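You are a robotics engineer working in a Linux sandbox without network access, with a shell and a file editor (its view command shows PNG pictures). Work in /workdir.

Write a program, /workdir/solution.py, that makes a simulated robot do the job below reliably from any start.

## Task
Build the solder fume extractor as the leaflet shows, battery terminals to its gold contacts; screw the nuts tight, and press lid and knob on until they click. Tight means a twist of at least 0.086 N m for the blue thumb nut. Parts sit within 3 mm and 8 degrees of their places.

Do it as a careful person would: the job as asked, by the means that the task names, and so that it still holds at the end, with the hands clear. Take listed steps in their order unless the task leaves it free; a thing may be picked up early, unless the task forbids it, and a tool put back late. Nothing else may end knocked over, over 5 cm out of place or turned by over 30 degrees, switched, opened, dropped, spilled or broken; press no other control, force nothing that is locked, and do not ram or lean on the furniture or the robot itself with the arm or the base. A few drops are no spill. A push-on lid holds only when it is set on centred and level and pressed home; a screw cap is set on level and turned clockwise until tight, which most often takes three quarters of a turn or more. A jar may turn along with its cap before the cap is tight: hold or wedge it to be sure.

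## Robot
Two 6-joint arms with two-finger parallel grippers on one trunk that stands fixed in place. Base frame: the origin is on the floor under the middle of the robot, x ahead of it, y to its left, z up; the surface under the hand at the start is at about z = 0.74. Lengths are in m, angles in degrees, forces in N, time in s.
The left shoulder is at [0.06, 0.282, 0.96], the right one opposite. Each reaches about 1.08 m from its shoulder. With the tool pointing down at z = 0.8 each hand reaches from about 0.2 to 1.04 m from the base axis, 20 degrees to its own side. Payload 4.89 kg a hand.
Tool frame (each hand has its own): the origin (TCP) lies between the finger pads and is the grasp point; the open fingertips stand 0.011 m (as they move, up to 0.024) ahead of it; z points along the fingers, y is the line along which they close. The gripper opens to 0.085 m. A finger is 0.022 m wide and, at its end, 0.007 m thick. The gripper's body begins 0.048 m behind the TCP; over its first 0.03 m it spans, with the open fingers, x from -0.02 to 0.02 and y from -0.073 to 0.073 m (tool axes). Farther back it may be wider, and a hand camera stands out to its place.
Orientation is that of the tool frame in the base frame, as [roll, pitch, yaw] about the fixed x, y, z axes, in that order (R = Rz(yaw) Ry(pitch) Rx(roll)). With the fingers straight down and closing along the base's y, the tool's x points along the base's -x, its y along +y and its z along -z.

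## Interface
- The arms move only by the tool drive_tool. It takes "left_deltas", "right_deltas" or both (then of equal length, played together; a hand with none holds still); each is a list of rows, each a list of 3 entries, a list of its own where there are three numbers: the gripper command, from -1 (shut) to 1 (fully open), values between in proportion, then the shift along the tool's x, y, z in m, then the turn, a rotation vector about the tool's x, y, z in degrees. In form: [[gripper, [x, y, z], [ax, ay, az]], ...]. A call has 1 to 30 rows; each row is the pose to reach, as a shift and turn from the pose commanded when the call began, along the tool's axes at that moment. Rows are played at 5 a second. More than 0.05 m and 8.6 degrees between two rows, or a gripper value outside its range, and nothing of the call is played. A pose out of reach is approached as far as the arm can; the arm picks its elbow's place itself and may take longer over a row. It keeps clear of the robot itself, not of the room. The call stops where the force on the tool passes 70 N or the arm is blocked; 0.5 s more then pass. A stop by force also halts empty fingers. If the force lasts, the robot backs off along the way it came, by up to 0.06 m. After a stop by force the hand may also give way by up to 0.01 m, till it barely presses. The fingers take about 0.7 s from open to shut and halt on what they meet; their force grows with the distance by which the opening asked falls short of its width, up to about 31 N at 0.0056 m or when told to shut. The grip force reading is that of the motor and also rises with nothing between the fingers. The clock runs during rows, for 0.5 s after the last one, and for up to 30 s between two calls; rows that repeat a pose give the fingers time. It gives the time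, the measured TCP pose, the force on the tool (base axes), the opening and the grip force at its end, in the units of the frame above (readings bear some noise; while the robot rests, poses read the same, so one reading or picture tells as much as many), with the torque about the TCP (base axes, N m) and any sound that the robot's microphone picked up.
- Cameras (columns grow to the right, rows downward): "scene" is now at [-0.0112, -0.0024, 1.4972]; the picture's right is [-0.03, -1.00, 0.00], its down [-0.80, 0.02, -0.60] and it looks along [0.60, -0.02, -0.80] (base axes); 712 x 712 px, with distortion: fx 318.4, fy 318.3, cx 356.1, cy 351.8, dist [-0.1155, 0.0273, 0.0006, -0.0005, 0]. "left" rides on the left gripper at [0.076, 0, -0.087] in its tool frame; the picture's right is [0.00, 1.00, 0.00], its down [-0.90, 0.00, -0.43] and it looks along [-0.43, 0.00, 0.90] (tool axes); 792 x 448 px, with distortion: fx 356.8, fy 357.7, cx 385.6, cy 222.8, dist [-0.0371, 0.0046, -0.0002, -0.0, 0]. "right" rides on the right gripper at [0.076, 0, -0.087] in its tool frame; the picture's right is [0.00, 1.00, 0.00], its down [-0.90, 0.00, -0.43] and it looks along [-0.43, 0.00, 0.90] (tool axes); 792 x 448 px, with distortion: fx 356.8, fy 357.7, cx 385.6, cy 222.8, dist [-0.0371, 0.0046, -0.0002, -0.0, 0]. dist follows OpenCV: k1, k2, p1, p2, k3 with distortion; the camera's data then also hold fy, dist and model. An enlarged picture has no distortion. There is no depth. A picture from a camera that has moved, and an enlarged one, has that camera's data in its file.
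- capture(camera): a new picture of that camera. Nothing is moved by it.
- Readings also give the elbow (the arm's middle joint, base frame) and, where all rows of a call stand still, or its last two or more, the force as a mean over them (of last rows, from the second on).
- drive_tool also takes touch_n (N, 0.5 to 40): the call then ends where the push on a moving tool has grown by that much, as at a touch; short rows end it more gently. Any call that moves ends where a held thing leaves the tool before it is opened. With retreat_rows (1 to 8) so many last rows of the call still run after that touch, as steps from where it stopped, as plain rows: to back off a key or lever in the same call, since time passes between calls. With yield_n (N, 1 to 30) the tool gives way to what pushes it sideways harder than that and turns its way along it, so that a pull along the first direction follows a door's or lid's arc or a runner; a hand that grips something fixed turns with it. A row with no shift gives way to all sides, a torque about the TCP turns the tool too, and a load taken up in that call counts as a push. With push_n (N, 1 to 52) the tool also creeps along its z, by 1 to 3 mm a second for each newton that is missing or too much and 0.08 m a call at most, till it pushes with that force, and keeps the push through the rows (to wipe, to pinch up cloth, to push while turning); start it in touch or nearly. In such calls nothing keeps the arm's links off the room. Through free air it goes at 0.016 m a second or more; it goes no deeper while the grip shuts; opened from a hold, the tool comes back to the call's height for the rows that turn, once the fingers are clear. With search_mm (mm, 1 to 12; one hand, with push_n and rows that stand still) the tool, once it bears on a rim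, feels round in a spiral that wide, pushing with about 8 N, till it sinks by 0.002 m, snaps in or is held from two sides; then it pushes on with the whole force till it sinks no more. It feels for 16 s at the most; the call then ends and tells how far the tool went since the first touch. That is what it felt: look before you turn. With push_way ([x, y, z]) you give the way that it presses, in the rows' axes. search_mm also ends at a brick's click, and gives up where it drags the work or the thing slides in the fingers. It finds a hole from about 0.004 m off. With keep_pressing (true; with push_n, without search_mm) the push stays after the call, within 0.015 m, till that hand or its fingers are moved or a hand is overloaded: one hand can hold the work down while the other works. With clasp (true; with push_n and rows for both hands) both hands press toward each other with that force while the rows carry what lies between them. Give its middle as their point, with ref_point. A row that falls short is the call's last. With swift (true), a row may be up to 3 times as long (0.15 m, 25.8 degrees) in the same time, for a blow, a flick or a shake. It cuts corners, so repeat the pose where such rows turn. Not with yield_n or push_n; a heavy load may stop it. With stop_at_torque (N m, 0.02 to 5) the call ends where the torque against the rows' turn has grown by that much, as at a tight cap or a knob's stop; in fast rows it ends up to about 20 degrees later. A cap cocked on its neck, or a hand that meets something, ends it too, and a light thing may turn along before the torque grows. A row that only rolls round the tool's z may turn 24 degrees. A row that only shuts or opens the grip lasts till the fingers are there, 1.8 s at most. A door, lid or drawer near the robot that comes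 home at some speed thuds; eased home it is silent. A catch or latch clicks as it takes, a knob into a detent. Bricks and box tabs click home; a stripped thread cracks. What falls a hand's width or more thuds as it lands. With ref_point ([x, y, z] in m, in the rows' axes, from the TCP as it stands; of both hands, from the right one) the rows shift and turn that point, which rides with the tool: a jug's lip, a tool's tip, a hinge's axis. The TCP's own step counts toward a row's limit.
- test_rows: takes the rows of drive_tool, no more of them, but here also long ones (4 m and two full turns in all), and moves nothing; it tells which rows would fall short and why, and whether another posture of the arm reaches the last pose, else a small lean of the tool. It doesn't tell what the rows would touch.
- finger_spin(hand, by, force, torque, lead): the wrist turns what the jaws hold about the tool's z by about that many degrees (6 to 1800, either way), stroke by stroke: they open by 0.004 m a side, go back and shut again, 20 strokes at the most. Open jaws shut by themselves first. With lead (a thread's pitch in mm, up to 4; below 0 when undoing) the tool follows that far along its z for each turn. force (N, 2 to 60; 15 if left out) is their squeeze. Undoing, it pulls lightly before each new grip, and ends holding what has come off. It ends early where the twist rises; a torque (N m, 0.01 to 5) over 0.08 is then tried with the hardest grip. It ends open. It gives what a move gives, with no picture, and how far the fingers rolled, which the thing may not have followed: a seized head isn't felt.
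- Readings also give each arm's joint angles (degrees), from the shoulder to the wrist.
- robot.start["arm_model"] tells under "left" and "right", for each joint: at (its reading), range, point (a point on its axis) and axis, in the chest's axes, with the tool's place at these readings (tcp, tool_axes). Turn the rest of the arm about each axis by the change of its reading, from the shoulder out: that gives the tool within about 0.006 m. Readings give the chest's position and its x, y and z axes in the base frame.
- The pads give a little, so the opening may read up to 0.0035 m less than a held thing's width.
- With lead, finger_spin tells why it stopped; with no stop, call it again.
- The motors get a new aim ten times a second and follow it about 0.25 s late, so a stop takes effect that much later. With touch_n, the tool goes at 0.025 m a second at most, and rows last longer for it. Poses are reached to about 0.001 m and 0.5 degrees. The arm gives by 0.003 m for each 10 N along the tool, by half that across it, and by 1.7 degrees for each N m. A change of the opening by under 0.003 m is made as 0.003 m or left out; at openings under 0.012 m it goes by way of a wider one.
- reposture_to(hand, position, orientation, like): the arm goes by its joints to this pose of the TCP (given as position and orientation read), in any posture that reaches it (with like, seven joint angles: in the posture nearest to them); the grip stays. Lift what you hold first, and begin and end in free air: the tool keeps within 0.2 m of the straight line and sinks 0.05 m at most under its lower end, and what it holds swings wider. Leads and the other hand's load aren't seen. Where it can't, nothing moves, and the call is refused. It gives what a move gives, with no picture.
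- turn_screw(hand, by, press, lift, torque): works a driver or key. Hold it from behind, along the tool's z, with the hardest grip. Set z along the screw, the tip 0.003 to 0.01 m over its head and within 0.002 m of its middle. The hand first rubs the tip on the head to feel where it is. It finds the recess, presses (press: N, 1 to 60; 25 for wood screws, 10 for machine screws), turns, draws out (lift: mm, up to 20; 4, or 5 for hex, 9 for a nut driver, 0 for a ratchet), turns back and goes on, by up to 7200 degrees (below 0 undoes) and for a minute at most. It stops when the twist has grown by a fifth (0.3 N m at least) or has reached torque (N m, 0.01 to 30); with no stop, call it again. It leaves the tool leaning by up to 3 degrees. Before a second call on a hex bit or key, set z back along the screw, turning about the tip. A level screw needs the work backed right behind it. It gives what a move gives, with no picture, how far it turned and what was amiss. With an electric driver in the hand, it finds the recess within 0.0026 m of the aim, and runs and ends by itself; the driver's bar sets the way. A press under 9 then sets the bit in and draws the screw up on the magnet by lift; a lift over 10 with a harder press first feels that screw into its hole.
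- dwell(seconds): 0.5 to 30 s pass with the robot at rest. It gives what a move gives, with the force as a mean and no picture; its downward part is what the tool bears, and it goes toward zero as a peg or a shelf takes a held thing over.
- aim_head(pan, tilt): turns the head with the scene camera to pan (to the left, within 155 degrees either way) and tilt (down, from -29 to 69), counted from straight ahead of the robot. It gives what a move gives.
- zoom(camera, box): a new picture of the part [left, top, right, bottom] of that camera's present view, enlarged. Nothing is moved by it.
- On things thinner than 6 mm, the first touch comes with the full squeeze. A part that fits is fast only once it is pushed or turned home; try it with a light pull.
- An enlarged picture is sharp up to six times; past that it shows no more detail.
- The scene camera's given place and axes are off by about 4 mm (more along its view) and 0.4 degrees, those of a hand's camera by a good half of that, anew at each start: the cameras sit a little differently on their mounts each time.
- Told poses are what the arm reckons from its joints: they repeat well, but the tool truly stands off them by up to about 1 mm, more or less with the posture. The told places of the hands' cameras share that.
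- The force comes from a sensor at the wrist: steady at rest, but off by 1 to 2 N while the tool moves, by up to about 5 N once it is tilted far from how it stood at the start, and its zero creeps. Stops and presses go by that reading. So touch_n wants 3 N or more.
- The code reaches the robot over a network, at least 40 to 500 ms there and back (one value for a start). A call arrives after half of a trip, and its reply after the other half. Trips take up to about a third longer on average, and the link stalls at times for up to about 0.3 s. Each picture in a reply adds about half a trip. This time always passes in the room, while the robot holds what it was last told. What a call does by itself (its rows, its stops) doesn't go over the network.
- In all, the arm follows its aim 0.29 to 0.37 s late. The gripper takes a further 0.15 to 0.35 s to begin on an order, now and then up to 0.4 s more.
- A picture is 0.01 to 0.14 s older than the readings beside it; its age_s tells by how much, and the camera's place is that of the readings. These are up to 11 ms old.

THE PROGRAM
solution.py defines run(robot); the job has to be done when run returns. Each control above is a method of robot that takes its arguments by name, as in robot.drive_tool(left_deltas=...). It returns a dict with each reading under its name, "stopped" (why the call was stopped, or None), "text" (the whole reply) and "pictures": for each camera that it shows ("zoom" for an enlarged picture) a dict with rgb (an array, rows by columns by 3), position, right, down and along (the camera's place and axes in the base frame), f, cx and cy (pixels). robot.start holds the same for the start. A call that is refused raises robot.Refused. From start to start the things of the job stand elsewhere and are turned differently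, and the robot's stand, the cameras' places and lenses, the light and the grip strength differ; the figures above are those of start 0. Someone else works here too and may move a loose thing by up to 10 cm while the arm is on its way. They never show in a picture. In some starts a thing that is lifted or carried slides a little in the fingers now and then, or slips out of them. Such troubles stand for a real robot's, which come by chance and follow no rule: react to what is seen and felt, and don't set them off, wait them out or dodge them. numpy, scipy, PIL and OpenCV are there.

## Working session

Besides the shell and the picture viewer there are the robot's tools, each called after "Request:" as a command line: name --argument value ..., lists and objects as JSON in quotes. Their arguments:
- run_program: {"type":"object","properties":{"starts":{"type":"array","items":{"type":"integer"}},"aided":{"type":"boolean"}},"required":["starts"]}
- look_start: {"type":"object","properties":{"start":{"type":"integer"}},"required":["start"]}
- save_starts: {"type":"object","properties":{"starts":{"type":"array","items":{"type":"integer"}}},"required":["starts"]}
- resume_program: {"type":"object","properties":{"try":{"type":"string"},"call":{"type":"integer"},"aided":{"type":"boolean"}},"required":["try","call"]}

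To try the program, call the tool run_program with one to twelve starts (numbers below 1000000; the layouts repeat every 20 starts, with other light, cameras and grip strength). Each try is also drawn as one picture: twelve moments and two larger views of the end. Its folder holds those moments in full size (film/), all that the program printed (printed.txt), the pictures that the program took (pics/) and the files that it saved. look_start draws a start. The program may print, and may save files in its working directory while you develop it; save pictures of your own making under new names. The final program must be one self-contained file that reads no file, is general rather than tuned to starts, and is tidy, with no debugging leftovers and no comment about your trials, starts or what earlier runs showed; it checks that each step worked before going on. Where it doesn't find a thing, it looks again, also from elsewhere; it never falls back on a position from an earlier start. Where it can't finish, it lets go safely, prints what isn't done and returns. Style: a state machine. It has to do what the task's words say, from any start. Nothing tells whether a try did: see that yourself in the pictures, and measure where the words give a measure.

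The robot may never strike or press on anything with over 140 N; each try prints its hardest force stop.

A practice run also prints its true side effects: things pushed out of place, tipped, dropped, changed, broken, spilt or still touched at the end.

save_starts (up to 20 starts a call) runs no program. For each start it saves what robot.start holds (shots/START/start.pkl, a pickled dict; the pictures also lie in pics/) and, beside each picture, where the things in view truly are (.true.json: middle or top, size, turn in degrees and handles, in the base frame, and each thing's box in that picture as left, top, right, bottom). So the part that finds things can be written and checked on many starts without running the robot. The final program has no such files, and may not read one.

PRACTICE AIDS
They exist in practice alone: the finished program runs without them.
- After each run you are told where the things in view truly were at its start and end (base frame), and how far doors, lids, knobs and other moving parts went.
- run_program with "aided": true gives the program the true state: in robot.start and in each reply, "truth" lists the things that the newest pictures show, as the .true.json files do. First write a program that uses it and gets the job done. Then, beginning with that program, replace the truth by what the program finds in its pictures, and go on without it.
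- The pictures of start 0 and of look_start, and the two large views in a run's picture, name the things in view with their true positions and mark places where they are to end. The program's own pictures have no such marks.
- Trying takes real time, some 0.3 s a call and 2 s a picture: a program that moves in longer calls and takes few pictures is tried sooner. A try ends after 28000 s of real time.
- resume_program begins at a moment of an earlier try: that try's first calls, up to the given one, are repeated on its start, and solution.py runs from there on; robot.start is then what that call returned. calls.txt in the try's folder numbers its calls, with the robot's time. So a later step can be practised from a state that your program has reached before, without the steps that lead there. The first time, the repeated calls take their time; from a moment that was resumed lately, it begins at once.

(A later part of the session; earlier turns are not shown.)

```bash
cd /workdir/dev; sed -n 1,340p src/e_job.py
```

```text
# ---------------------------------------------------------------- the job

TRAY_FLOOR = TABLE + 4 * MM
LIKELY = 0.5            # the merit from which a find is worth a closer look
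SURE = 0.72             # the share of fitting edges from which a close look is trusted
FAIR = 0.62             # the same for a thing that is expected right there
FAINT = 0.3             # the merit from which a fallen part is suspected
CLEAR = 0.42            # and that from which two close looks confirm it
CELL = 0.12             # the table is searched in squares of this size
LEDGES = [(45, 0, DECK), (STACK_X, 0, DECK), (STACK_X, 0, 50), (STACK_X, 0, 80)]    # to fall on, on the base
PATIENCE = 8            # setbacks that one step may have


class Job:
    """The state machine. Each state is a method that returns the next one."""

    def __init__(self, robot):
        self.robot = robot
        self.sounds = []
        self.hands = [Hand(robot, "left", self.sounds), Hand(robot, "right", self.sounds)]
        self.hand = self.hands[0]
        self.todo = list(STEPS)
        self.assembly = Part("base", base_shape(), "black", DECK, 92, 360)
        self.rigid = base_shape()   # the same, with the edges of the parts that are fixed on it
        self.base = None            # the base's pose
        self.base_lost = True       # whether that pose has to be found anew
        self.leaflet = []           # its shape and pose, once it is found
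        self.loose = []             # (part, pose) of the parts that lie about
        self.at = None              # the pose in which the present part last rested
        self.held = None            # its pose in the tool's frame while it is held
        self.goal = None            # the tool's pose for the grasp
        self.rest = None            # the part's axes, should it have to be set down on the table
        self.twist = 0.0            # how the part is to be turned on its seat
        self.begin_step()

    def begin_step(self):
        self.fallen = False         # whether the part may lie any way up
        self.placed = False         # whether the part has been let go on its seat
        self.home = False           # whether it has clicked or become tight
        self.setbacks = 0
        self.misses = 0             # tries in a row at which it didn't go on
        self.fixings = 0            # tries at screwing or pressing it home
        self.rolled = 0.0           # degrees by which it has been screwed on
        self.failed_grasps = []
        self.mirages = []           # places where a closer look showed no such part
        self.tray = []              # shape and pose of a tray beside the fallen part

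    @property
    def step(self):
        return self.todo[0]

    @property
    def part(self):
        return self.step.part

    def run(self):
        state = self.survey
        while state:
            try:
                state = state()
            except (Trouble, self.robot.Refused) as trouble:
                print(f"{self.part.name}: {trouble}" if self.todo else trouble)
                self.setbacks += 1
                if self.setbacks > PATIENCE + 3:
                    break
                state = self.recover if self.todo and self.setbacks <= PATIENCE else self.finish
        print("Not done: " + ", ".join(step.part.name for step in self.todo) if self.todo
              else "The fume extractor is built.")

    # ---- finding things

    def head_sights(self):
        """Views of the table from the head camera, each with the middles of the cells that it shows."""
        for hand in sorted(self.hands, key=lambda hand: hand is not self.hand):
            hand.park()
        self.robot.aim_head(pan=0, tilt=50)
        lens = self.robot.capture(camera="scene")["pictures"]["scene"]
        strips = [level([0.62, y, TABLE]) for y in (0.31, 0.07, -0.17, -0.41)]
        views = [View(zoom(self.robot, "scene", View(lens).project(around(strip, 240, 200, 0, 20)), lens))
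                 for strip in strips]
        foot = find_leaflet(views)
        self.leaflet = [] if foot is None else [(leaflet_shape(), foot)]
        cells = [[x * CELL, y * CELL, 0] for x in range(-2, 3) for y in (-0.5, 0.5)]
        return [(view, apply(strip, cells)) for view, strip in zip(views, strips)]

    def hand_sights(self, spot, yaw=0):
        """The same from a hand's camera, of the table about a spot."""
        target = np.array([*spot[:2], TABLE])
        hand = self.reach_for(target)
        if hand.sign * target[1] < -0.2:
            return []
        hand.travel(self.vantage(target, yaw, 0.31))
        view = hand.look(around(level(target), 180, 180, 0, 20), self.load())
        return [(view, target + grid(CELL, 0.13, 0.13, 0))]

    def scouting(self):
        """Yields the hand cameras' sights of the table, from the base outward."""
        near = np.array([0.6, 0, TABLE]) if self.base is None else self.base[:3, 3]
        for x, y, yaw in [(0, 0, 0), (0, 0.24, 0), (0, -0.24, 0), (-0.15, 0.12, 0), (-0.15, -0.12, 0),
                          (0.04, 0.1, 80), (0.04, -0.1, -80), (0, 0.42, 0), (0, -0.42, 0)]:
            yield self.hand_sights(near + [x, y, 0], yaw)

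    def survey(self):
        """Finds the base and the loose parts with the head camera."""
        sights = self.head_sights()
        self.loose = []
        self.take_stock(sights)
        return self.resume() or self.scout

    def scout(self):
        """Looks from close by for what the head camera missed. A part that isn't found may have fallen over."""
        for sights in self.scouting():
            self.take_stock(sights)
            if self.resume():
                return self.resume()
        if self.base_lost:
            raise Trouble("the base isn't in sight")
        self.at, self.fallen = self.base, True
        return self.seek

    def take_stock(self, sights):
        """Adds what is still missing to the things known."""
        if self.base_lost:
            finds = []
            for view, cells in sights:
                view.blockers += self.leaflet
                finds += search(view, self.assembly, cells, CELL, 1)
            merit, place = max(finds, key=lambda find: find[0], default=(0, None))
            if merit < LIKELY:
                return
            self.base, self.base_lost = level([*place[:2, 3], TABLE], yaw_of(place)), False
        wanted = Counter(step.part for step in self.todo[self.held is not None or self.placed or self.fallen:])
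        wanted.subtract(part for part, _ in self.loose)
        finds = []
        for view, cells in sights:
            view.blockers += [(self.assembly.shape, self.base), *self.leaflet]
            for part, count in (+wanted).items():
                finds += [(merit, part, place) for merit, place
                          in search(view, part, cells + UP * (TRAY_FLOOR - TABLE), CELL, count)]
        for merit, part, place in sorted(finds, key=lambda find: -find[0]):
            if merit > LIKELY and wanted[part] > 0 and self.vacant(part, place):
                self.loose.append((part, place))
                wanted[part] -= 1

    def vacant(self, part, place):
        """Whether a find lies neither on another known part nor where one was seen in error."""
        return (all(gap(place, at) > 0.3 * (part.width + other.width) * MM for other, at in self.loose)
                and all(gap(place, at) > 0.015 for at in self.mirages))

    def resume(self):
        """The state to go on with if all that it needs has been found."""
        if self.base_lost:
            return None
        if self.held is not None:
            return self.set_down if self.fallen else self.carry
        if self.placed or self.fallen:
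            return self.verify if self.placed else self.seek
        return self.approach if any(part is self.part for part, _ in self.loose) else None

    def use(self, hand):
        """Makes this hand the working one."""
        if hand is not self.hand:
            self.hand.park()
        self.hand = hand
        return hand

    def reach_for(self, target):
        """Gets a hand ready to look at a target: the working one, unless the other is much nearer."""
        if self.held is None:
            if self.hand.sign * target[1] < -0.15:
                self.use(self.hands[0 if target[1] > 0 else 1])
            self.hand.set_opening(FULL_OPENING)
        return self.hand

    def vantage(self, target, yaw, distance):
        """A pose from which the hand's camera sees a target; further off if there is no room so near."""
        tools = [self.hand.viewpoint(target, yaw, distance + more) for more in (0, 0.04, 0.08, 0.12, 0.16)]
        return next((tool for tool in tools if self.clearance(tool, FULL_OPENING) > 0.008), tools[-1])

    def things(self, with_base=True):
        """Shapes and poses of all that is known on the table, but for the present part."""
        things = [(part.shape, place) for part, place in self.loose if place is not self.at]
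        if with_base and self.base is not None:
            things.append((self.assembly.shape, self.base))
        return things + self.leaflet + self.tray

    def load(self):
        """The present part, in the fingers or on its seat, as a thing in the camera's way."""
        if self.held is not None:
            return [(self.part.shape, self.hand.pose @ self.held)]
        return [(self.part.shape, self.step.seat_on(self.base))] if self.placed else []

    def see_base(self, reach=5 * MM, close_view=None):
        """Measures the base from where the hand is."""
        view = self.hand.look(around(self.base, 95, 55, DECK, 70), self.load())
        guess = level([*self.base[:2, 3], TABLE], yaw_of(self.base))
        place, share = locate(view, self.rigid, guess, reach, 4, (4, 4, 0.5, 0, 0, 3))
        self.base_lost = share < FAIR
        if self.base_lost:
            raise Trouble("the base isn't where it was")
        views = [view] if close_view is None else [view, close_view]
        self.base, _ = refine(views, self.rigid, place, (0.5, 0.5, 0.3, 0, 0, 0.3), 0.8 * MM)

    def calibrate(self):
        """Learns how the hand's camera sits on its mount, from five looks at the base."""
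        hand, sightings, freedom = self.hand, [], (5, 5, 5, 0.5, 0.5, 3)
        hand.set_opening(FULL_OPENING)
        for yaw, distance, aside in ((0, 0.29, 0.07), (75, 0.27, 0), (-75, 0.27, 0), (0, 0.29, -0.07),
                                     (0, 0.24, 0)):
            hand.travel(hand.viewpoint(self.base[:3, 3] + [0, aside, 0.04], yaw, distance))
            view = hand.look(around(self.base, 105, 62, DECK, 50))
            place, share = best_of(locate(view, self.rigid, view.deeper(self.base, rise), 0.02, 4, freedom)
                                   for rise in (0, -4, 4))
            self.base_lost = share < FAIR
            if self.base_lost:
                raise Trouble("the base isn't where it was")
            sightings.append((view, place))
            self.base = level([*place[:2, 3], TABLE], yaw_of(place))
        mount_error, miss = calibrate(sightings)
        if miss > 2.5 * MM:
            raise Trouble("the looks at the base disagree")
        hand.mount_error = mount_error
        return self.approach

    # ---- planning

    def clearance(self, tool, opening, with_base=True):
        """How near the hand comes to the things about it at this pose."""
        points = apply(tool, hand_points(opening))
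        return min([1.0] + [shape.distance(apply(inverse(place), points)).min()
                            for shape, place in self.things(with_base)])

    def awkwardness(self, hand, tool, clearance):
        """A cost: least with the camera on the robot's side and with room about the hand."""
        if abs(hand.wrist_angle(tool)) > WRIST_RANGE or hand.sign * tool[1, 3] < -0.28:
            return 1000.0
        return abs(yaw_of(tool)) / 90 + max(0.0, 5 * MM - clearance) / MM

    def doubt(self, tool):
        """A cost for being like a grasp that has failed."""
        return 6 * sum(abs(tool[:3, 1] @ failed[:3, 1]) > 0.9 and gap(tool, failed) < 0.02
                       for failed in self.failed_grasps)

    def placement(self, hand, held):
        """The cost of the best way to turn the part on its seat, and that turn in degrees."""
        part, options = self.part, []
        first = 0 if part.symmetry else -yaw_of(inverse(held))
        for yaw in first + np.arange(0, 360, part.lanes):
            tool = self.step.seat_on(self.base) @ level(0, yaw) @ inverse(held)
            room = self.clearance(tool, (part.width + 8) * MM, with_base=False)
            options.append((self.awkwardness(hand, tool, room), yaw))
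        return min(options)

    def grasp_pose(self, yaw):
        part = self.part
        spot = apply(self.at, UP * part.tips * MM) + UP * finger_reach(part.width * MM)
        return downward(spot, yaw)

    def choose_grasp(self):
        """The hand, its heading and the fingers' opening that suit both picking and placing."""
        part, options = self.part, []
        yaws = np.arange(-180, 180, 15)
        if part.symmetry:
            yaws = yaw_of(self.at) + np.arange(0, 360, min(part.symmetry, 180))
        for hand, yaw in product(self.hands, yaws):
            tool = self.grasp_pose(yaw)
            cost = self.placement(hand, inverse(tool) @ self.at)[0]
            cost += 3 * (hand.sign * (self.at[1, 3] - self.base[1, 3]) < 0) - (hand is self.hand)
            cost += self.doubt(tool)
            for slack, thrift in ((14, 0), (7, 1)):
                opening = (part.width + slack) * MM
                extra = self.awkwardness(hand, tool, self.clearance(tool, opening))
                options.append((cost + extra + thrift, hand, yaw, opening))
        return min(options, key=lambda option: option[0])[1:]

    # ---- fetching a part

    def approach(self):
        """Goes over the part and looks round for it: it may have been moved meanwhile."""
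        part = self.part
        self.at = min((place for kind, place in self.loose if kind is part), key=lambda place: place[0, 3])
        hand = self.use(self.choose_grasp()[0])
        if hand.mount_error is None:
            return self.calibrate
        hand.set_opening(FULL_OPENING)
        hand.travel(self.vantage(self.at[:3, 3], 0, 0.28))
        view = hand.look(around(level(self.at[:3, 3]), 125, 125, 0, 10),
                         [(self.assembly.shape, self.base), *self.leaflet])
        guess = self.forget()
        for cells, size in ((guess[None, :3, 3], 0.04), (guess[:3, 3] + grid(0.09, 0.1, 0.1, 0), 0.09)):
            for merit, place in search(view, part, cells, size, 1):
                if merit > LIKELY and self.vacant(part, place):
                    self.at = place
                    self.loose.append((part, place))
                    return self.measure
        self.mirages.append(guess)
        raise Trouble("it isn't where it was")

    def forget(self):
        """Strikes the part that is being fetched from the loose ones. Gives where it was."""
        self.loose = [(part, place) for part, place in self.loose if place is not self.at]
        return self.at

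    def measure(self):
        """Measures the part from right above the grasp."""
        part = self.part
        hand, yaw, opening = self.choose_grasp()
        if self.use(hand).mount_error is None:
            return self.calibrate
        hand.set_opening(opening)
        hand.travel(shifted(self.grasp_pose(yaw), UP * 0.045))
        view = hand.look(part.corners(self.at, 14), [(self.assembly.shape, self.base)])
        swing = 4 if part.symmetry else 0
        fits = [locate(view, part.shape, view.deeper(self.at, rise), 4 * MM, swing, (3, 3, 3, 0, 0, swing))
                for rise in (0, -4, 4)]
        place, share = best_of(fits, self.at)
        guess = self.forget()
        if share < SURE:
            self.mirages.append(guess)
            raise Trouble("a close look doesn't show it")
        self.at = place
        self.loose.append((part, place))
        self.goal = self.grasp_pose(yaw + (wrap(yaw_of(place) - yaw, 90) if part.symmetry else 0))
        return self.grasp

    def grasp(self):
        part = self.part
        self.rest = turn([0, 0, yaw_of(self.at) - yaw_of(self.goal)])
        self.take(self.goal, part.width * MM, (part.height - part.tips) * MM)
        return self.carry

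    def take(self, goal, width, depth):
        """Feels the fingers down by the depth to the goal, grips the part and lifts it."""
        hand = self.hand
        hand.move(goal @ pose([0, 0, -depth - 8 * MM]))
        self.failed_grasps.append(goal)
        if hand.feel(goal, 3 * MM) and hand.pose[2, 3] > goal[2, 3] + 3 * MM:
            raise Trouble("a finger met something on the way down")
        hand.settle(goal, 0.6 * MM)
        hand.seize(width)
```

```bash
cd /workdir/dev; sed -n 340,680p src/e_job.py
```

```text
        hand.seize(width)
        if not hand.holds():
            raise Trouble("the fingers didn't close on it")
        self.failed_grasps.pop()
        self.held = inverse(hand.pose) @ self.forget()
        self.misses = 0
        self.sounds.clear()
        hand.move(shifted(hand.pose, UP * 0.03), stride=0.01)

    def check_hold(self):
        if not self.hand.holds():
            raise Trouble("it has left the fingers")

    def see_held(self):
        """Measures how the part sits in the fingers, where it may have slid. Gives the view."""
        hand, part = self.hand, self.part
        self.check_hold()
        view = hand.look(part.corners(hand.pose @ self.held, 9))
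        guess, swing = hand.pose @ self.held, 2 if part.symmetry else 0
        fits = [locate(view, part.shape, view.deeper(guess, rise), 2 * MM, swing, (2, 2, 2, 0.15, 0.15, swing))
                for rise in (0, -2.5, 2.5)]
        if best_of(fits)[1] < 0.9:
            shifts = grid(1.2 * MM, 0.008, 0.0025, 0.018) @ hand.pose[:3, :3].T
            turns = grid(4, 0, 24, 0) @ hand.pose[:3, :3].T
            fits += [refine([view], part.shape, start, (3, 3, 3, 3, 3, swing), 2 * MM)
                     for _, start in ranked([view], part.shape, guess, shifts, turns, 1.2 * MM, 6, 2 * MM)]
        place, share = best_of(fits, guess)
        if share < FAIR:
            raise Trouble("it doesn't sit in the fingers as it should")
        self.held = inverse(hand.pose) @ place
        view.blockers.append((part.shape, place))
        return view

    # ---- putting it on

    def over_seat(self, height):
        """The tool's pose that has the part's underside so many mm above the table, over its seat."""
        spot = MM * np.array([*self.step.seat[:2], height])
        return self.base @ level(spot, self.twist) @ inverse(self.held)

    def height(self):
        """How many mm above the table the held part's underside is."""
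        return ((self.hand.pose @ self.held)[2, 3] - self.base[2, 3]) / MM

    def carry(self):
        """Takes the part to a place high over its seat and finds the base from there."""
        hand = self.hand
        self.twist = self.placement(hand, self.held)[1]
        hand.travel(self.over_seat(135))
        self.check_hold()
        self.see_base(reach=0.015)
        return self.align

    def align(self):
        """Brings the part just over its guide, measuring part and base from the same place."""
        hand, hover = self.hand, self.part.entry + 8
        hand.move(self.over_seat(max(self.height(), hover)))
        for _ in range(4):
            touched = hand.feel(self.over_seat(hover), 5 * MM)
            if touched:
                hand.move(shifted(hand.pose, UP * 0.008))
            self.see_base(close_view=self.see_held())
            if gap(hand.pose, self.over_seat(hover)) < 4 * MM and not touched:
                return self.insert
        raise Trouble("it doesn't keep still over its seat")

    def insert(self):
        """Lowers the part by feel; where it catches on its guide, eases it on."""
        hand, step, entry = self.hand, self.step, self.part.entry
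        rest = step.seat[2] + step.proud
        if hand.feel(self.over_seat(entry + 2), 2 * MM):
            return self.retry
        hand.settle(self.over_seat(entry + 2), 0.35 * MM)
        for _ in range(4):
            touched = self.sink(entry - 5, MM) or self.sink(rest + 3, 3 * MM) or self.sink(step.seat[2] - 5, MM)
            self.check_hold()
            caught = self.height()
            if not touched or caught < rest + 2:
                return self.press if step.fixing == "press" else self.release
            hand.push(8, 4)
            if self.height() > caught - 1.5 and self.misses:
                hand.push(8, 3, search_mm=3)
            hand.relax()
            if self.height() > caught - 1.5:
                break
        return self.retry

    def sink(self, height, stride):
        """Lowers the part to this height, unless it touches before. Gives whether it did."""
        drop = (self.height() - height) * MM
        return drop > 0 and self.hand.feel(shifted(self.hand.pose, -UP * drop), stride)

    def retry(self):
        """Lifts a part that didn't go on, to line it up again."""
        self.misses += 1
        self.hand.move(shifted(self.hand.pose, UP * (self.part.entry + 8 - self.height()) * MM), stride=0.005)
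        if self.misses > 3:
            raise Trouble("it doesn't go on")
        return self.align

    def press(self):
        """Pushes the held part home till it clicks."""
        if self.misses:
            self.hand.push(PRESS[0], 3, search_mm=3)
        self.push_home()
        if not self.home:
            self.see_held()
        return self.release if self.home or self.height() < self.part.entry - 3 else self.retry

    def push_home(self):
        for force in PRESS:
            if not self.hand.heard("snap", "click"):
                self.hand.push(force, 8)
        self.hand.relax()
        self.home = self.hand.heard("snap", "click")

    def release(self):
        hand = self.hand
        hand.work_fingers((self.part.width + 8) * MM)
        self.at, self.held, self.placed = hand.pose @ self.held, None, True
        hand.move(hand.above(hand.pose, max(0.875, hand.pose[2, 3] + 0.03)), stride=0.015)
        return self.verify

    def see_placed(self):
        """Finds the part on its seat, if need be from other sides. Gives whether it is there."""
        hand, part = self.hand, self.part
        swing = 3 if part.symmetry else 0
        for yaw in (None, 0, 70, -70):
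            if yaw is not None:
                hand.set_opening(FULL_OPENING)
                hand.travel(hand.viewpoint(self.step.seat_on(self.base)[:3, 3], yaw, 0.21))
            elif gap(hand.pose, self.step.seat_on(self.base)) > 0.02:
                continue
            self.see_base(reach=8 * MM)
            seat = self.step.seat_on(self.base)
            view = hand.look(part.corners(seat, 12), [(self.assembly.shape, self.base)])
            play = 0.1 if part is NUT else 1
            fits = [locate(view, part.shape, shifted(seat, UP * rise * MM), play * 2 * MM, swing,
                           (play, play, 4, 1, 1, swing)) for rise in (0, 4, 9)]
            self.at, share = best_of(fits, seat)
            if share > FAIR:
                return True
        return False

    def sits(self):
        """Whether the part's last pose is on its seat, though it may still have to go home."""
        off, symmetry = inverse(self.step.seat_on(self.base)) @ self.at, self.part.symmetry
        return (gap(off, pose()) < 3 * MM and off[2, 3] < (self.step.proud + 4.5) * MM
                and max(tilt_of(off), abs(wrap(yaw_of(off), symmetry)) if symmetry else 0) < 6)

    def verify(self):
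        """Looks whether the part sits as it should, and sends for what is still to be done to it."""
        step, part = self.step, self.part
        if not (self.see_placed() and self.sits() or self.home):
            self.placed, self.fallen = False, True
            raise Trouble("it doesn't sit on its seat")
        if step.fixing != "lay" and not self.home:
            self.fixings += 1
            if self.fixings > 4:
                raise Trouble("it doesn't go home")
            return self.screw if step.fixing == "screw" else self.tamp
        self.assembly.shape.cover(part.shape, step.seat, with_edges=False)
        self.rigid.cover(part.shape, step.seat, with_edges=step.fixing != "lay")
        self.todo.pop(0)
        self.begin_step()
        return (self.resume() or self.survey) if self.todo else self.finish

    def screw(self):
        """Takes the nut on its stud and turns it down till it is tight."""
        hand, opening = self.hand, (NUT.width + 9) * MM
        seat = self.step.seat_on(self.base)
        rise = max(0.0, self.step.proud - PITCH * self.rolled / 360) + NUT.tips + 0.5
        goal = downward(seat[:3, 3] + UP * (rise * MM + finger_reach(NUT.width * MM)), 90)
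        hand.set_opening(opening)
        hand.move(shifted(goal, UP * 0.025))
        if hand.feel(goal, 3 * MM):
            raise Trouble("a finger met something on the way down")
        hand.settle(goal, 0.35 * MM)
        for _ in range(3):
            reply = self.robot.finger_spin(hand=hand.side, by=1440, force=15, torque=NUT_TORQUE, lead=PITCH)
            stopped = hand.read(reply)
            self.rolled += reply["fingers rolled"]
            if stopped:
                break
        self.home = "torque" in (stopped or "") and self.rolled > LEAST_TURN
        hand.work_fingers(opening)
        hand.move(shifted(hand.pose, UP * 0.03), stride=0.015)
        hand.move(downward(hand.pose[:3, 3], 0))
        return self.verify

    def tamp(self):
        """Presses a part that is on, but not home, with the tips of the shut fingers."""
        hand = self.hand
        spot = apply(self.at, UP * self.part.height * MM) + UP * finger_reach(0)
        goal = downward(spot, wrap(yaw_of(self.base), 180))
        hand.set_opening(0)
        hand.travel(shifted(goal, UP * 0.015))
        hand.feel(shifted(goal, -UP * 0.005), MM)
        self.push_home()
        hand.move(hand.above(hand.pose, 0.875), stride=0.015)
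        hand.work_fingers(FULL_OPENING)
        return self.verify

    # ---- righting a part that has fallen

    def suspects(self):
        """Yields what may be the fallen part, as a view and a pose; looks further afield as they run out."""
        shape, tried = self.part.shape, []
        step = max(2 * MM, shape.extent() / 11)
        cell = grid(step, CELL / 2, CELL / 2, 0) + UP * shape.cores[0][2:4].min()
        ledges = apply(self.base, MM * np.array(LEDGES))
        looks = chain((look() for look in (lambda: self.hand_sights(self.at[:3, 3]), self.head_sights)),
                      self.scouting())
        for sights in looks:
            finds = []
            for view, cells in sights:
                view.blockers += self.things()
                finds += [(*search_fallen([view], self.part, middle + cell, step, range(0, 181, 30)), view)
                          for middle in (*cells, *ledges)]
            for merit, place, view in sorted(finds, key=lambda find: -find[0])[:3]:
                if merit > FAINT and all(np.linalg.norm(place[:3, 3] - at) > 0.015 for at in tried):
                    tried.append(place[:3, 3])
                    yield view, place

    def examine(self, first_view, guess):
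        """Looks closely at a suspect from two sides. Gives its merit and its pose."""
        shape = self.part.shape
        middle = apply(guess, shape.middle())
        hand = self.reach_for(middle)
        if hand.mount_error is None:
            self.calibrate()
        step = max(1.5 * MM, shape.extent() / 12)
        line = np.array([first_view.deeper(pose(middle), rise)[:3, 3] for rise in np.arange(-30, 31, step / MM)])
        line = line[line[:, 2] > min(TABLE, middle[2])]
        spots = (line[:, None] + grid(step, 0.013, 0.013, 0)).reshape(-1, 3)
        frame = (line[[0, -1], None] + grid(shape.extent() + 0.02, *[shape.extent() + 0.021] * 2, 0))

        def cost(tool):
            back = inverse(self.base)
            hidden = self.assembly.shape.hides(apply(back @ guess, shape.skin()), (back @ tool @ hand.mount)[:3, 3], 0)
            return 5 * hidden.mean() + self.awkwardness(hand, tool, 1)

        views = []
        for tool in sorted((self.vantage(middle, yaw, 0.23) for yaw in (0, 70, -70, 135, -135)), key=cost)[:2]:
            hand.travel(tool)
            views.append(hand.look(frame.reshape(-1, 3), self.things()))
        return search_fallen(views, self.part, spots, step, range(0, 181, 15))

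    def see_tray(self):
        """Looks whether the rim of a tray is near the part."""
        self.tray, spot = [], np.array([*self.at[:2, 3], TABLE])
        view = self.hand.look(around(level(spot), 150, 150, 0, 10), self.things())
        rough = [locate(view, TRAY, level(spot + [x, y, 0]), 0.07, 9, (10, 10, 0, 0, 0, 4))[0]
                 for x, y in product((-0.07, 0.07), repeat=2)]
        fits = [locate(view, TRAY, place, 0.01, 3, (3, 3, 0, 0, 0, 2))[0] for place in rough]
        place, score = best_of((place, contrast(view, TRAY, place)[1]) for place in fits)
        if score > SURE:
            self.tray = [(TRAY, place)]

    def seek(self):
        """Finds the fallen part, and how it lies."""
        for suspect in self.suspects():
            merit, place = self.examine(*suspect)
            if merit > CLEAR:
                break
        else:
            raise Trouble("it isn't in sight")
        self.at = place
        self.see_tray()
        if self.sits() and (self.step.fixing != "lay" or self.setbacks < 3):
            self.placed, self.fallen = True, False
            return self.verify
        if tilt_of(place) > 4:
            return self.pick_up
        self.at, self.fallen = level(place[:3, 3], yaw_of(place)), False
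        self.loose.append((self.part, self.at))
        return self.measure

    def pick_up(self):
        """Takes the fallen part in the way that brings it nearest to standing upright."""
        options = []
        for cost, tool, width, rest in righting_grasps(self.part, self.at):
            room = self.clearance(tool, width + 10 * MM)
            options += [(cost + self.doubt(tool) + 3 * self.awkwardness(hand, tool, room) / 2
                         - (hand is self.hand), hand, tool, width, rest) for hand in self.hands]
        _, hand, tool, width, self.rest = min(options, key=lambda option: option[0])
        self.use(hand).set_opening(width + 10 * MM)
        hand.travel(shifted(tool @ pose([0, 0, -0.04]), UP * 0.02))
        self.take(tool, width, FINGER_DEPTH)
        return self.set_down

    def set_down(self):
        """Sets the held part on the bare table in front of the base."""
        hand, shape = self.hand, self.part.shape
        axes = turn([0, 0, 90 * hand.sign]) @ self.rest
        offset = [*(-axes @ shape.middle())[:2], -(shape.rims[:, :3] @ axes[2]).min()]
        places = [pose(self.base[:3, 3] + [x, y, 0] + offset, axes) for x in (-0.17, -0.2) for y in (0, 0.05, -0.05)]
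        place = max(places, key=lambda place: min(self.clearance(place @ inverse(self.held), FULL_OPENING), 0.01))
        goal = place @ inverse(self.held)
        hand.travel(shifted(goal, UP * 0.04))
        self.check_hold()
        if not hand.feel(shifted(goal, UP * 0.005), 3 * MM):
            hand.feel(shifted(goal, -UP * 0.008), MM)
        hand.work_fingers(hand.width + 14 * MM)
        self.at, self.held = place, None
        hand.move(shifted(hand.pose @ pose([0, 0, -0.05]), UP * 0.01), stride=0.01)
        return self.seek

    # ---- setbacks and the end

    def recover(self):
        """Backs off after a setback and picks up the work from what is known."""
        hand = self.hand
        if self.held is not None and not hand.holds():
            self.at, self.held, self.fallen = hand.pose @ self.held, None, True
        if self.held is None:
            hand.work_fingers(hand.opening + 8 * MM)
        elif not self.base_lost and self.setbacks > 1:
            self.fallen = True
        hand.move(hand.above(hand.pose), stride=0.015)
        near_by = self.base_lost and self.base is not None and self.setbacks % 2
        return self.resume() or (self.scout if near_by else self.survey)

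    def finish(self):
        """Puts down what is still held and takes the hands away."""
        if self.held is not None and self.hand.holds():
            self.set_down()
        for hand in sorted(self.hands, key=lambda hand: hand is not self.hand):
            hand.park()
        return None


def run(robot):
    Job(robot).run()
```

```bash
cd /workdir/dev; cat src/z_spy.py src/x_drop.py build.py bx.py ed.py; cat t_h2.py; cat sumlog.py
```

```text
# ==== development wrapper ====
import pickle, time, os, sys, traceback
LOGF=open('log.txt','w',buffering=1)
def log(*a): print(*a,file=LOGF)
np.set_printoptions(suppress=True,linewidth=200)
def show(p): return 'None' if p is None else '%s %s'%(np.round(p[:3,3]*1000,1),np.round(turn_of(p[:3,:3]),1))
TRUE={'base':'extractor base','carbon filter':'carbon filter','dust filter':'dust filter','fan duct':'fan duct','fan':'extractor fan','finger guard':'finger guard','battery':'nine volt battery','battery lid':'battery lid','speed knob':'speed knob','thumb nut':'blue thumb nut'}
JOB=None
class Spy:
    def __init__(s,r): s.r=r; s.start=r.start; s.Refused=r.Refused; s.n=0; s.t=0; s.truth={}; s.note(r.start)
    def note(s,out):
        seen={}
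        for t in out.get('truth') or []: seen.setdefault(t['name'],[]).append(t)
        for n,ts in seen.items():
            old=s.truth.setdefault(n,[])
            for t in ts:
                c=np.array(t['centre'])
                if any(np.linalg.norm(c-o)<0.005 and abs(t.get('tilt',0)-ot)<4 for o,ot in old): continue
                mine=JOB and JOB.todo and TRUE[JOB.part.name]==n and JOB.held is not None
                first=len(old)<(4 if 'nut' in n else 1)
                if not first and not mine or (t.get('tilt',0)>4 and n in TRUE.values()): log('   TRUTH',s.n,n,t['centre'],t.get('yaw'),'tilt',t.get('tilt'))
                old.append((c,t.get('tilt',0)))
    def __getattr__(s,name):
        def f(**k):
            out=getattr(s.r,name)(**k); s.n+=1; s.t=out.get('time',s.t); s.note(out)
            opts={a:b for a,b in k.items() if 'deltas' not in a}
            if name in('drive_tool','finger_spin','reposture_to'):
                h='left' if 'left_deltas' in k or k.get('hand')=='left' else 'right'
                lines=[l[:90].replace('the force on the tool changed by as much as was asked','touch').split('; the commanded')[0] for l in out['text'].split('\n') if not l.startswith(('left','right','chest','head','time'))]
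                if opts or lines: log('     #',s.n,out['time'],h,opts,out[h+'_position'],out[h+'_orientation'],'F',out[h+'_contact_force'],out[h+'_opening'],('z %.1f'%(JOB.height()+1000*(out[h+'_position'][2]-JOB.hand.pose[2,3]))) if JOB and JOB.held is not None and JOB.base is not None else '',lines)
            return out
        return f
def overlay(tag,view,shape,place):
    img=(255*(view.rgb/255.)**0.75).astype(np.uint8)
    for u,v in view.project(view.edges(shape,place)[0]): cv2.circle(img,(int(u*16),int(v*16)),14,(255,0,0),-1,cv2.LINE_AA,4)
    cv2.imwrite('f%03d_%s.jpg'%(SPY.n,tag),img[...,::-1])
_locate=locate
def locate(view,shape,guess,reach,swing,freedom):
    p,s=_locate(view,shape,guess,reach,swing,freedom)
    who=sys._getframe(1).f_code.co_name
    if who=='<genexpr>' or who=='<listcomp>': who=sys._getframe(2).f_code.co_name
    if who=='best_of': who=sys._getframe(3).f_code.co_name
    if who!='search':
        log('    locate',SPY.n,who,show(p),'%.2f'%s,'off',np.round((p[:3,3]-guess[:3,3])*1000,1))
        if s<0.62 and who in('see_base','see_held'): overlay(who,view,shape,p)
    return p,s
_refine=refine
def refine(views,shape,place,freedom,reach=1.5*MM):
    p,s=_refine(views,shape,place,freedom,reach)
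    if sys._getframe(1).f_code.co_name=='see_base' and len(views)==1: log('    rigid',SPY.n,'%.2f'%s,np.round((p[:3,3]-place[:3,3])*1000,1))
    return p,s
_search=search
def search(view,part,*a,**k):
    r=_search(view,part,*a,**k)
    if r and r[0][0]>0.3 and sys._getframe(1).f_code.co_name not in('take_stock','<listcomp>'): log('    search',SPY.n,part.name,[('%.2f'%x[0],show(x[1])) for x in r[:2]])
    return r
_calibrate=calibrate
def calibrate(s):
    m,miss=_calibrate(s); log('    mount',np.round(m[:3,3]*1000,2),np.round(turn_of(m[:3,:3]),3),'miss %.2f'%(miss*1000)); return m,miss
STATES=[n for n in 'survey scout calibrate approach measure grasp carry align insert press release verify screw recover finish retry regrip set_down tamp retrieve'.split() if hasattr(Job,n)]
def snapshot(job,name):
    names={id(v):k for k,v in globals().items() if isinstance(v,Part)}
    d={k:v for k,v in job.__dict__.items() if k not in('robot','hands','hand','todo','assembly','rigid','loose','leaflet')}
    return dict(state=name,d=d,side=job.hand.side,todo=len(job.todo),loose=[(names[id(p)],q) for p,q in job.loose],foot=[p for _,p in job.leaflet],
      hands=[dict(grip=h.grip,mount_error=h.mount_error,sounds=list(h.sounds),mount=h.mount) for h in job.hands])
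SNAPS={}
def wrapstate(name):
    f=getattr(Job,name)
    def g(self):
        log('%s %s call %d t %.0f real %.0f'%(name.upper(),self.part.name if self.todo else '',SPY.n,SPY.t,time.time()-T0))
        SNAPS[SPY.n]=pickle.dumps(snapshot(self,name)); pickle.dump(SNAPS,open('snaps.pkl','wb'))
        try: r=f(self)
        except Exception as e:
            log('  !!',repr(e)[:300]); raise
        if name in('survey','scout'): log('   base',show(self.base),[(p.name,np.round(q[:2,3]*1000),round(yaw_of(q))) for p,q in self.loose])
        if name=='verify' or name=='align': log('    base',show(self.base))
        if name=='screw': log('    rolled',self.rolled,self.home)
        if name=='align': log('    held',np.round(self.held[:3,3]*1000,2),'tilt %.1f'%tilt_of(self.held))
        return r
    g.__name__=name
    setattr(Job,name,g)
for n in STATES: wrapstate(n)
RESUME=None
def run(robot):
    global SPY,JOB,T0
    T0=time.time(); SPY=Spy(robot); job=JOB=Job(SPY)
    if RESUME:
        S=pickle.loads(RESUME); job.__dict__.update(S['d']); job.todo=list(STEPS[len(STEPS)-S['todo']:])
        for st in STEPS[:len(STEPS)-S['todo']]: job.assembly.shape.cover(st.part.shape,st.seat,False); job.rigid.cover(st.part.shape,st.seat,st.fixing!='lay')
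        job.loose=[(globals()[n],q) for n,q in S['loose']]; job.leaflet=[(leaflet_shape(),p) for p in S['foot']]
        for h,d in zip(job.hands,S['hands']): h.__dict__.update(d)
        job.hand=job.hands[S['side']=='right']
        first=[getattr(job,S['state'])]; old=job.survey
        if S['state']!='survey': job.survey=lambda: (setattr(job,'survey',old),first[0]())[1]
    job.run()
    log('END',len(job.todo),'left; t',SPY.t,'real %.0f'%(time.time()-T0))

# ==== dev: drop every part somewhere on its way and photograph it ====
import random
def run(robot):
    global SPY,JOB,T0
    T0=time.time(); SPY=Spy(robot); job=JOB=Job(SPY)
    rnd=random.Random(int(abs(robot.start['left_position'][0])*1e6)+int(abs(robot.start['right_position'][1])*1e7))
    build=rnd.random()<0.3; log('BUILD',build)
    shots=[]; last={}
    oldnote=SPY.note
    def note(out):
        if out.get('truth'): last['truth']=out['truth']
    SPY.note=note
    normal=Job.carry
    def shot(tag,target,yaw,dist,half,drop):
        h=job.hand; h.set_opening(FULL_OPENING); h.travel(h.viewpoint(np.array(target),yaw,dist))
        local=apply(inverse(h.pose@h.mount),around(level(target),half,half,0,20))
        px=h.lens['f']*local[:,:2]/np.maximum(local[:,2:],0.02)
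        pic=zoom(SPY,h.side,px+[h.lens['cx'],h.lens['cy']],h.lens)
        shots.append(dict(tag=tag,n=SPY.n,side=h.side,pic=dict(pic),mount=h.mount,mount_error=h.mount_error,truth=last['truth'],base=job.base,
            built=5 if build and len(job.todo)<=7 else 0,step=12-len(job.todo),drop=drop,foot=[p for _,p in job.leaflet],loose=[(p.name,q) for p,q in job.loose]))
        pickle.dump(shots,open('shots.pkl','wb'))
    def carry():
        if build and len(job.todo)>7: return normal(job)
        h=job.hand; job.twist=job.placement(h,job.held)[1]
        goal=job.over_seat(135); low=job.over_seat(job.part.entry+8)
        path=[]; start=h.pose
        for g in [h.above(p) for p in (h.pose,goal) if p[2,3]<TRAVEL_HEIGHT-MM]+[goal]:
            path+=h.line(start,g,0.03); start=g
        n=len(path); path+=[goal]*1+h.line(goal,low,0.02)+[low]*2
        k=rnd.randrange(1,len(path)-2)
        if k>20: h.play(path[:k-10]); path=path[k-10:]; k=10
        steps=[inverse(h.pose)@g for g in path[:k+3]]
        shut=h.grip; h.set_opening((job.part.width+10)*MM)
        rows=[[shut if i<k else h.grip,s[:3,3].tolist(),turn_of(s[:3,:3]).tolist()] for i,s in enumerate(steps)]
        h.read(SPY.drive_tool(**{h.side+'_deltas':rows}))
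        drop=path[k]@job.held; job.held=None
        h.move(h.above(h.pose))
        name=TRUE[job.part.name]
        shot('wide',[*drop[:2,3],TABLE],0,0.30,130,drop)
        known=[q[:3,3] for p,q in job.loose if p is job.part]+job.__dict__.setdefault('gone',[])*(job.part is NUT)
        T=[t for t in last['truth'] if t['name']==name and all(np.linalg.norm(np.array(t['centre'])[:2]-q[:2])>0.008 for q in known)]
        if T:
            t=min(T,key=lambda t:np.linalg.norm(np.array(t['centre'])[:2]-drop[:2,3]))
            if job.part is NUT: job.gone.append(np.array(t['centre']))
            log('DROP',job.part.name,'from',np.round(drop[:3,3]*1000),'to',t['centre'],'size',t['size'],'yaw',t['yaw'],'tilt',t['tilt'],t['foot_top_z'],'inbase',np.round(apply(inverse(job.base),t['centre'])*1000))
            for yaw in (0,rnd.choice((-70,70))): shot('close',t['centre'],yaw,0.22,55,drop); shots[-1]['t']=t
            pickle.dump(shots,open('shots.pkl','wb'))
        else: log('DROP',job.part.name,'from',np.round(drop[:3,3]*1000),'NOT SEEN')
        return skip
    def skip():
        job.todo.pop(0); job.begin_step(); job.held=None
        if job.todo and job.base_lost: return job.survey
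        return (job.resume() or skip) if job.todo else None
    Job.carry=lambda self: carry()
    state=job.survey
    while state:
        try: state=state()
        except (Trouble,robot.Refused) as e:
            log('SKIP',e); job.hand.work_fingers(job.hand.opening+8*MM); job.hand.move(job.hand.above(job.hand.pose)); state=skip
    for h in job.hands: h.park()
    SPY.aim_head(pan=0,tilt=50)
    lens=SPY.capture(camera="scene")["pictures"]["scene"]
    for y in (0.31, 0.07, -0.17, -0.41):
        pic=zoom(SPY,"scene",View(lens).project(around(level([0.58,y,TABLE]),280,200,0,20)),lens)
        shots.append(dict(tag='head',y=y,pic=dict(pic),truth=last['truth'],base=job.base,built=5*build,foot=[p for _,p in job.leaflet]))
    pickle.dump(shots,open('shots.pkl','wb'))
    log('END')
import sys,pickle
src=''.join(open(f'/workdir/dev/src/{f}.py').read() for f in ('a_geom','b_view','c_parts','d_hand','e_job'))
if 'final' not in sys.argv:
    spy=open('/workdir/dev/src/z_spy.py').read()
    if len(sys.argv)>2:
        S=pickle.load(open(f'/workdir/runs/{sys.argv[1]}/snaps.pkl','rb'))
        spy=spy.replace('RESUME=None','RESUME=%r'%S[int(sys.argv[2])])
    src+=spy
    for extra in sys.argv[3:]: src+=open(extra).read()
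open('/workdir/solution.py','w').write(src)
compile(src,'s','exec')
import sys
src=''.join(open(f'/workdir/dev/src/{f}.py').read() for f in ['a_geom','b_view','c_parts','d_hand','e_job','z_spy']+sys.argv[1:])
open('/workdir/solution.py','w').write(src); compile(src,'s','exec')
class Ed:
    def __init__(s,p): s.p='/workdir/dev/src/'+p+'.py'; s.s=open(s.p).read()
    def rep(s,a,b):
        assert s.s.count(a)==1,(s.s.count(a),a)
        s.s=s.s.replace(a,b); open(s.p,'w').write(s.s)
    def between(s,a,b,new):
        assert s.s.count(a)==1,(s.s.count(a),a)
        i=s.s.index(a); j=s.s.index(b,i+1)
        s.s=s.s[:i]+new+s.s[j:]; open(s.p,'w').write(s.s)
exec(open('drops.py').read())
from multiprocessing import Pool
P=[(CLOSE[i],CLOSE[i+1]) for i in range(0,len(CLOSE),2)]
NAMES={p.name:p for p in (CARBON,DUST,DUCT,FAN,GUARD,NUT,BATTERY,LID,KNOB)}
def job(arg):
    k,other=arg
    A,B=P[k]; part=NAMES[other] if other else PARTOF(A); t0=time.time(); rnd=np.random.default_rng(k)
    V=[sview(A),sview(B)]
    for v in V: v.blockers+=world(A)+[(NAMES[n].shape,q) for n,q in A['loose']]
    c=np.array(A['t']['centre'])+rnd.uniform(-1,1,3)*([.025,.025,.008] if other else [.004,.004,.008])
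    step=max(1.5*MM,part.shape.extent()/12)
    spots=c+grid(step,.01,.01,.025); spots=spots[spots[:,2]>TABLE+.001]
    return k,other,search_fallen(V,part,spots,step,range(0,181,15)),time.time()-t0
if __name__=='__main__':
    ks=[(k,None) for k in range(len(P))]+[(k,('speed knob','carbon filter','fan','dust filter','speed knob','battery lid')[(k//2)%6]) for k in range(0,len(P),2)]
    if len(sys.argv)>1: ks=[(int(a),None) for a in sys.argv[1:]]
    with Pool(2) as pool: res=pool.map(job,ks,1)
    pickle.dump(res,open('v/h2.pkl','wb')); ms=[]; fs=[]
    for k,other,(m,p),dt in res:
        A,B=P[k]; part=PARTOF(A); c=np.array(A['t']['centre'])
        if other:
            if other!=part.name: fs.append((round(m,2),other,k))
            continue
        if p is None: print(k,part.name,'none'); continue
        tl=np.degrees(np.arccos(np.clip(p[2,2],-1,1))); e=abs(tl-A['t']['tilt'])
        d=np.linalg.norm(apply(p,UP*part.height/2*MM)-c)*1000; ok=d<3.7 and e<6
        if ok: ms.append(m)
        if not ok or m<0.55: print(k,A['run'],A['n'],part.name,'t',A['t']['tilt'],'OK ' if ok else 'BAD','%.2f d%.1f tilt %d'%(m,d,tl))
    print(len(ms),'ok; merit',np.percentile(ms,[0,10,50]).round(2),'time',np.percentile([r[3] for r in res],[50,90,100]).round())
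    print('false',sorted(fs)[::-1][:10])
import sys,glob,re
for d in sorted(glob.glob(f'/workdir/runs/{sys.argv[1]}_*')):
    L=open(d+'/log.txt').read().split('\n')
    print('==',d.split('/')[-1],[l for l in L if l.startswith('END')])
    state=''
    for l in L:
        if re.match(r'[A-Z]{4}',l): state=l.split(' t ')[0]
        if l.startswith('  !!') or l.startswith(('RETRY','TAMP','SET_DOWN','REGRIP')): print('   ',state,'|',l.strip()[:120] if l.startswith('  !!') else '')
        elif 'TRUTH' in l and '-t' in sys.argv: print('       ',state,'|',l.strip())
        elif 'heard' in l and 'snap' not in l: print('   ',state,'|',l[l.index('heard'):][:100])
```

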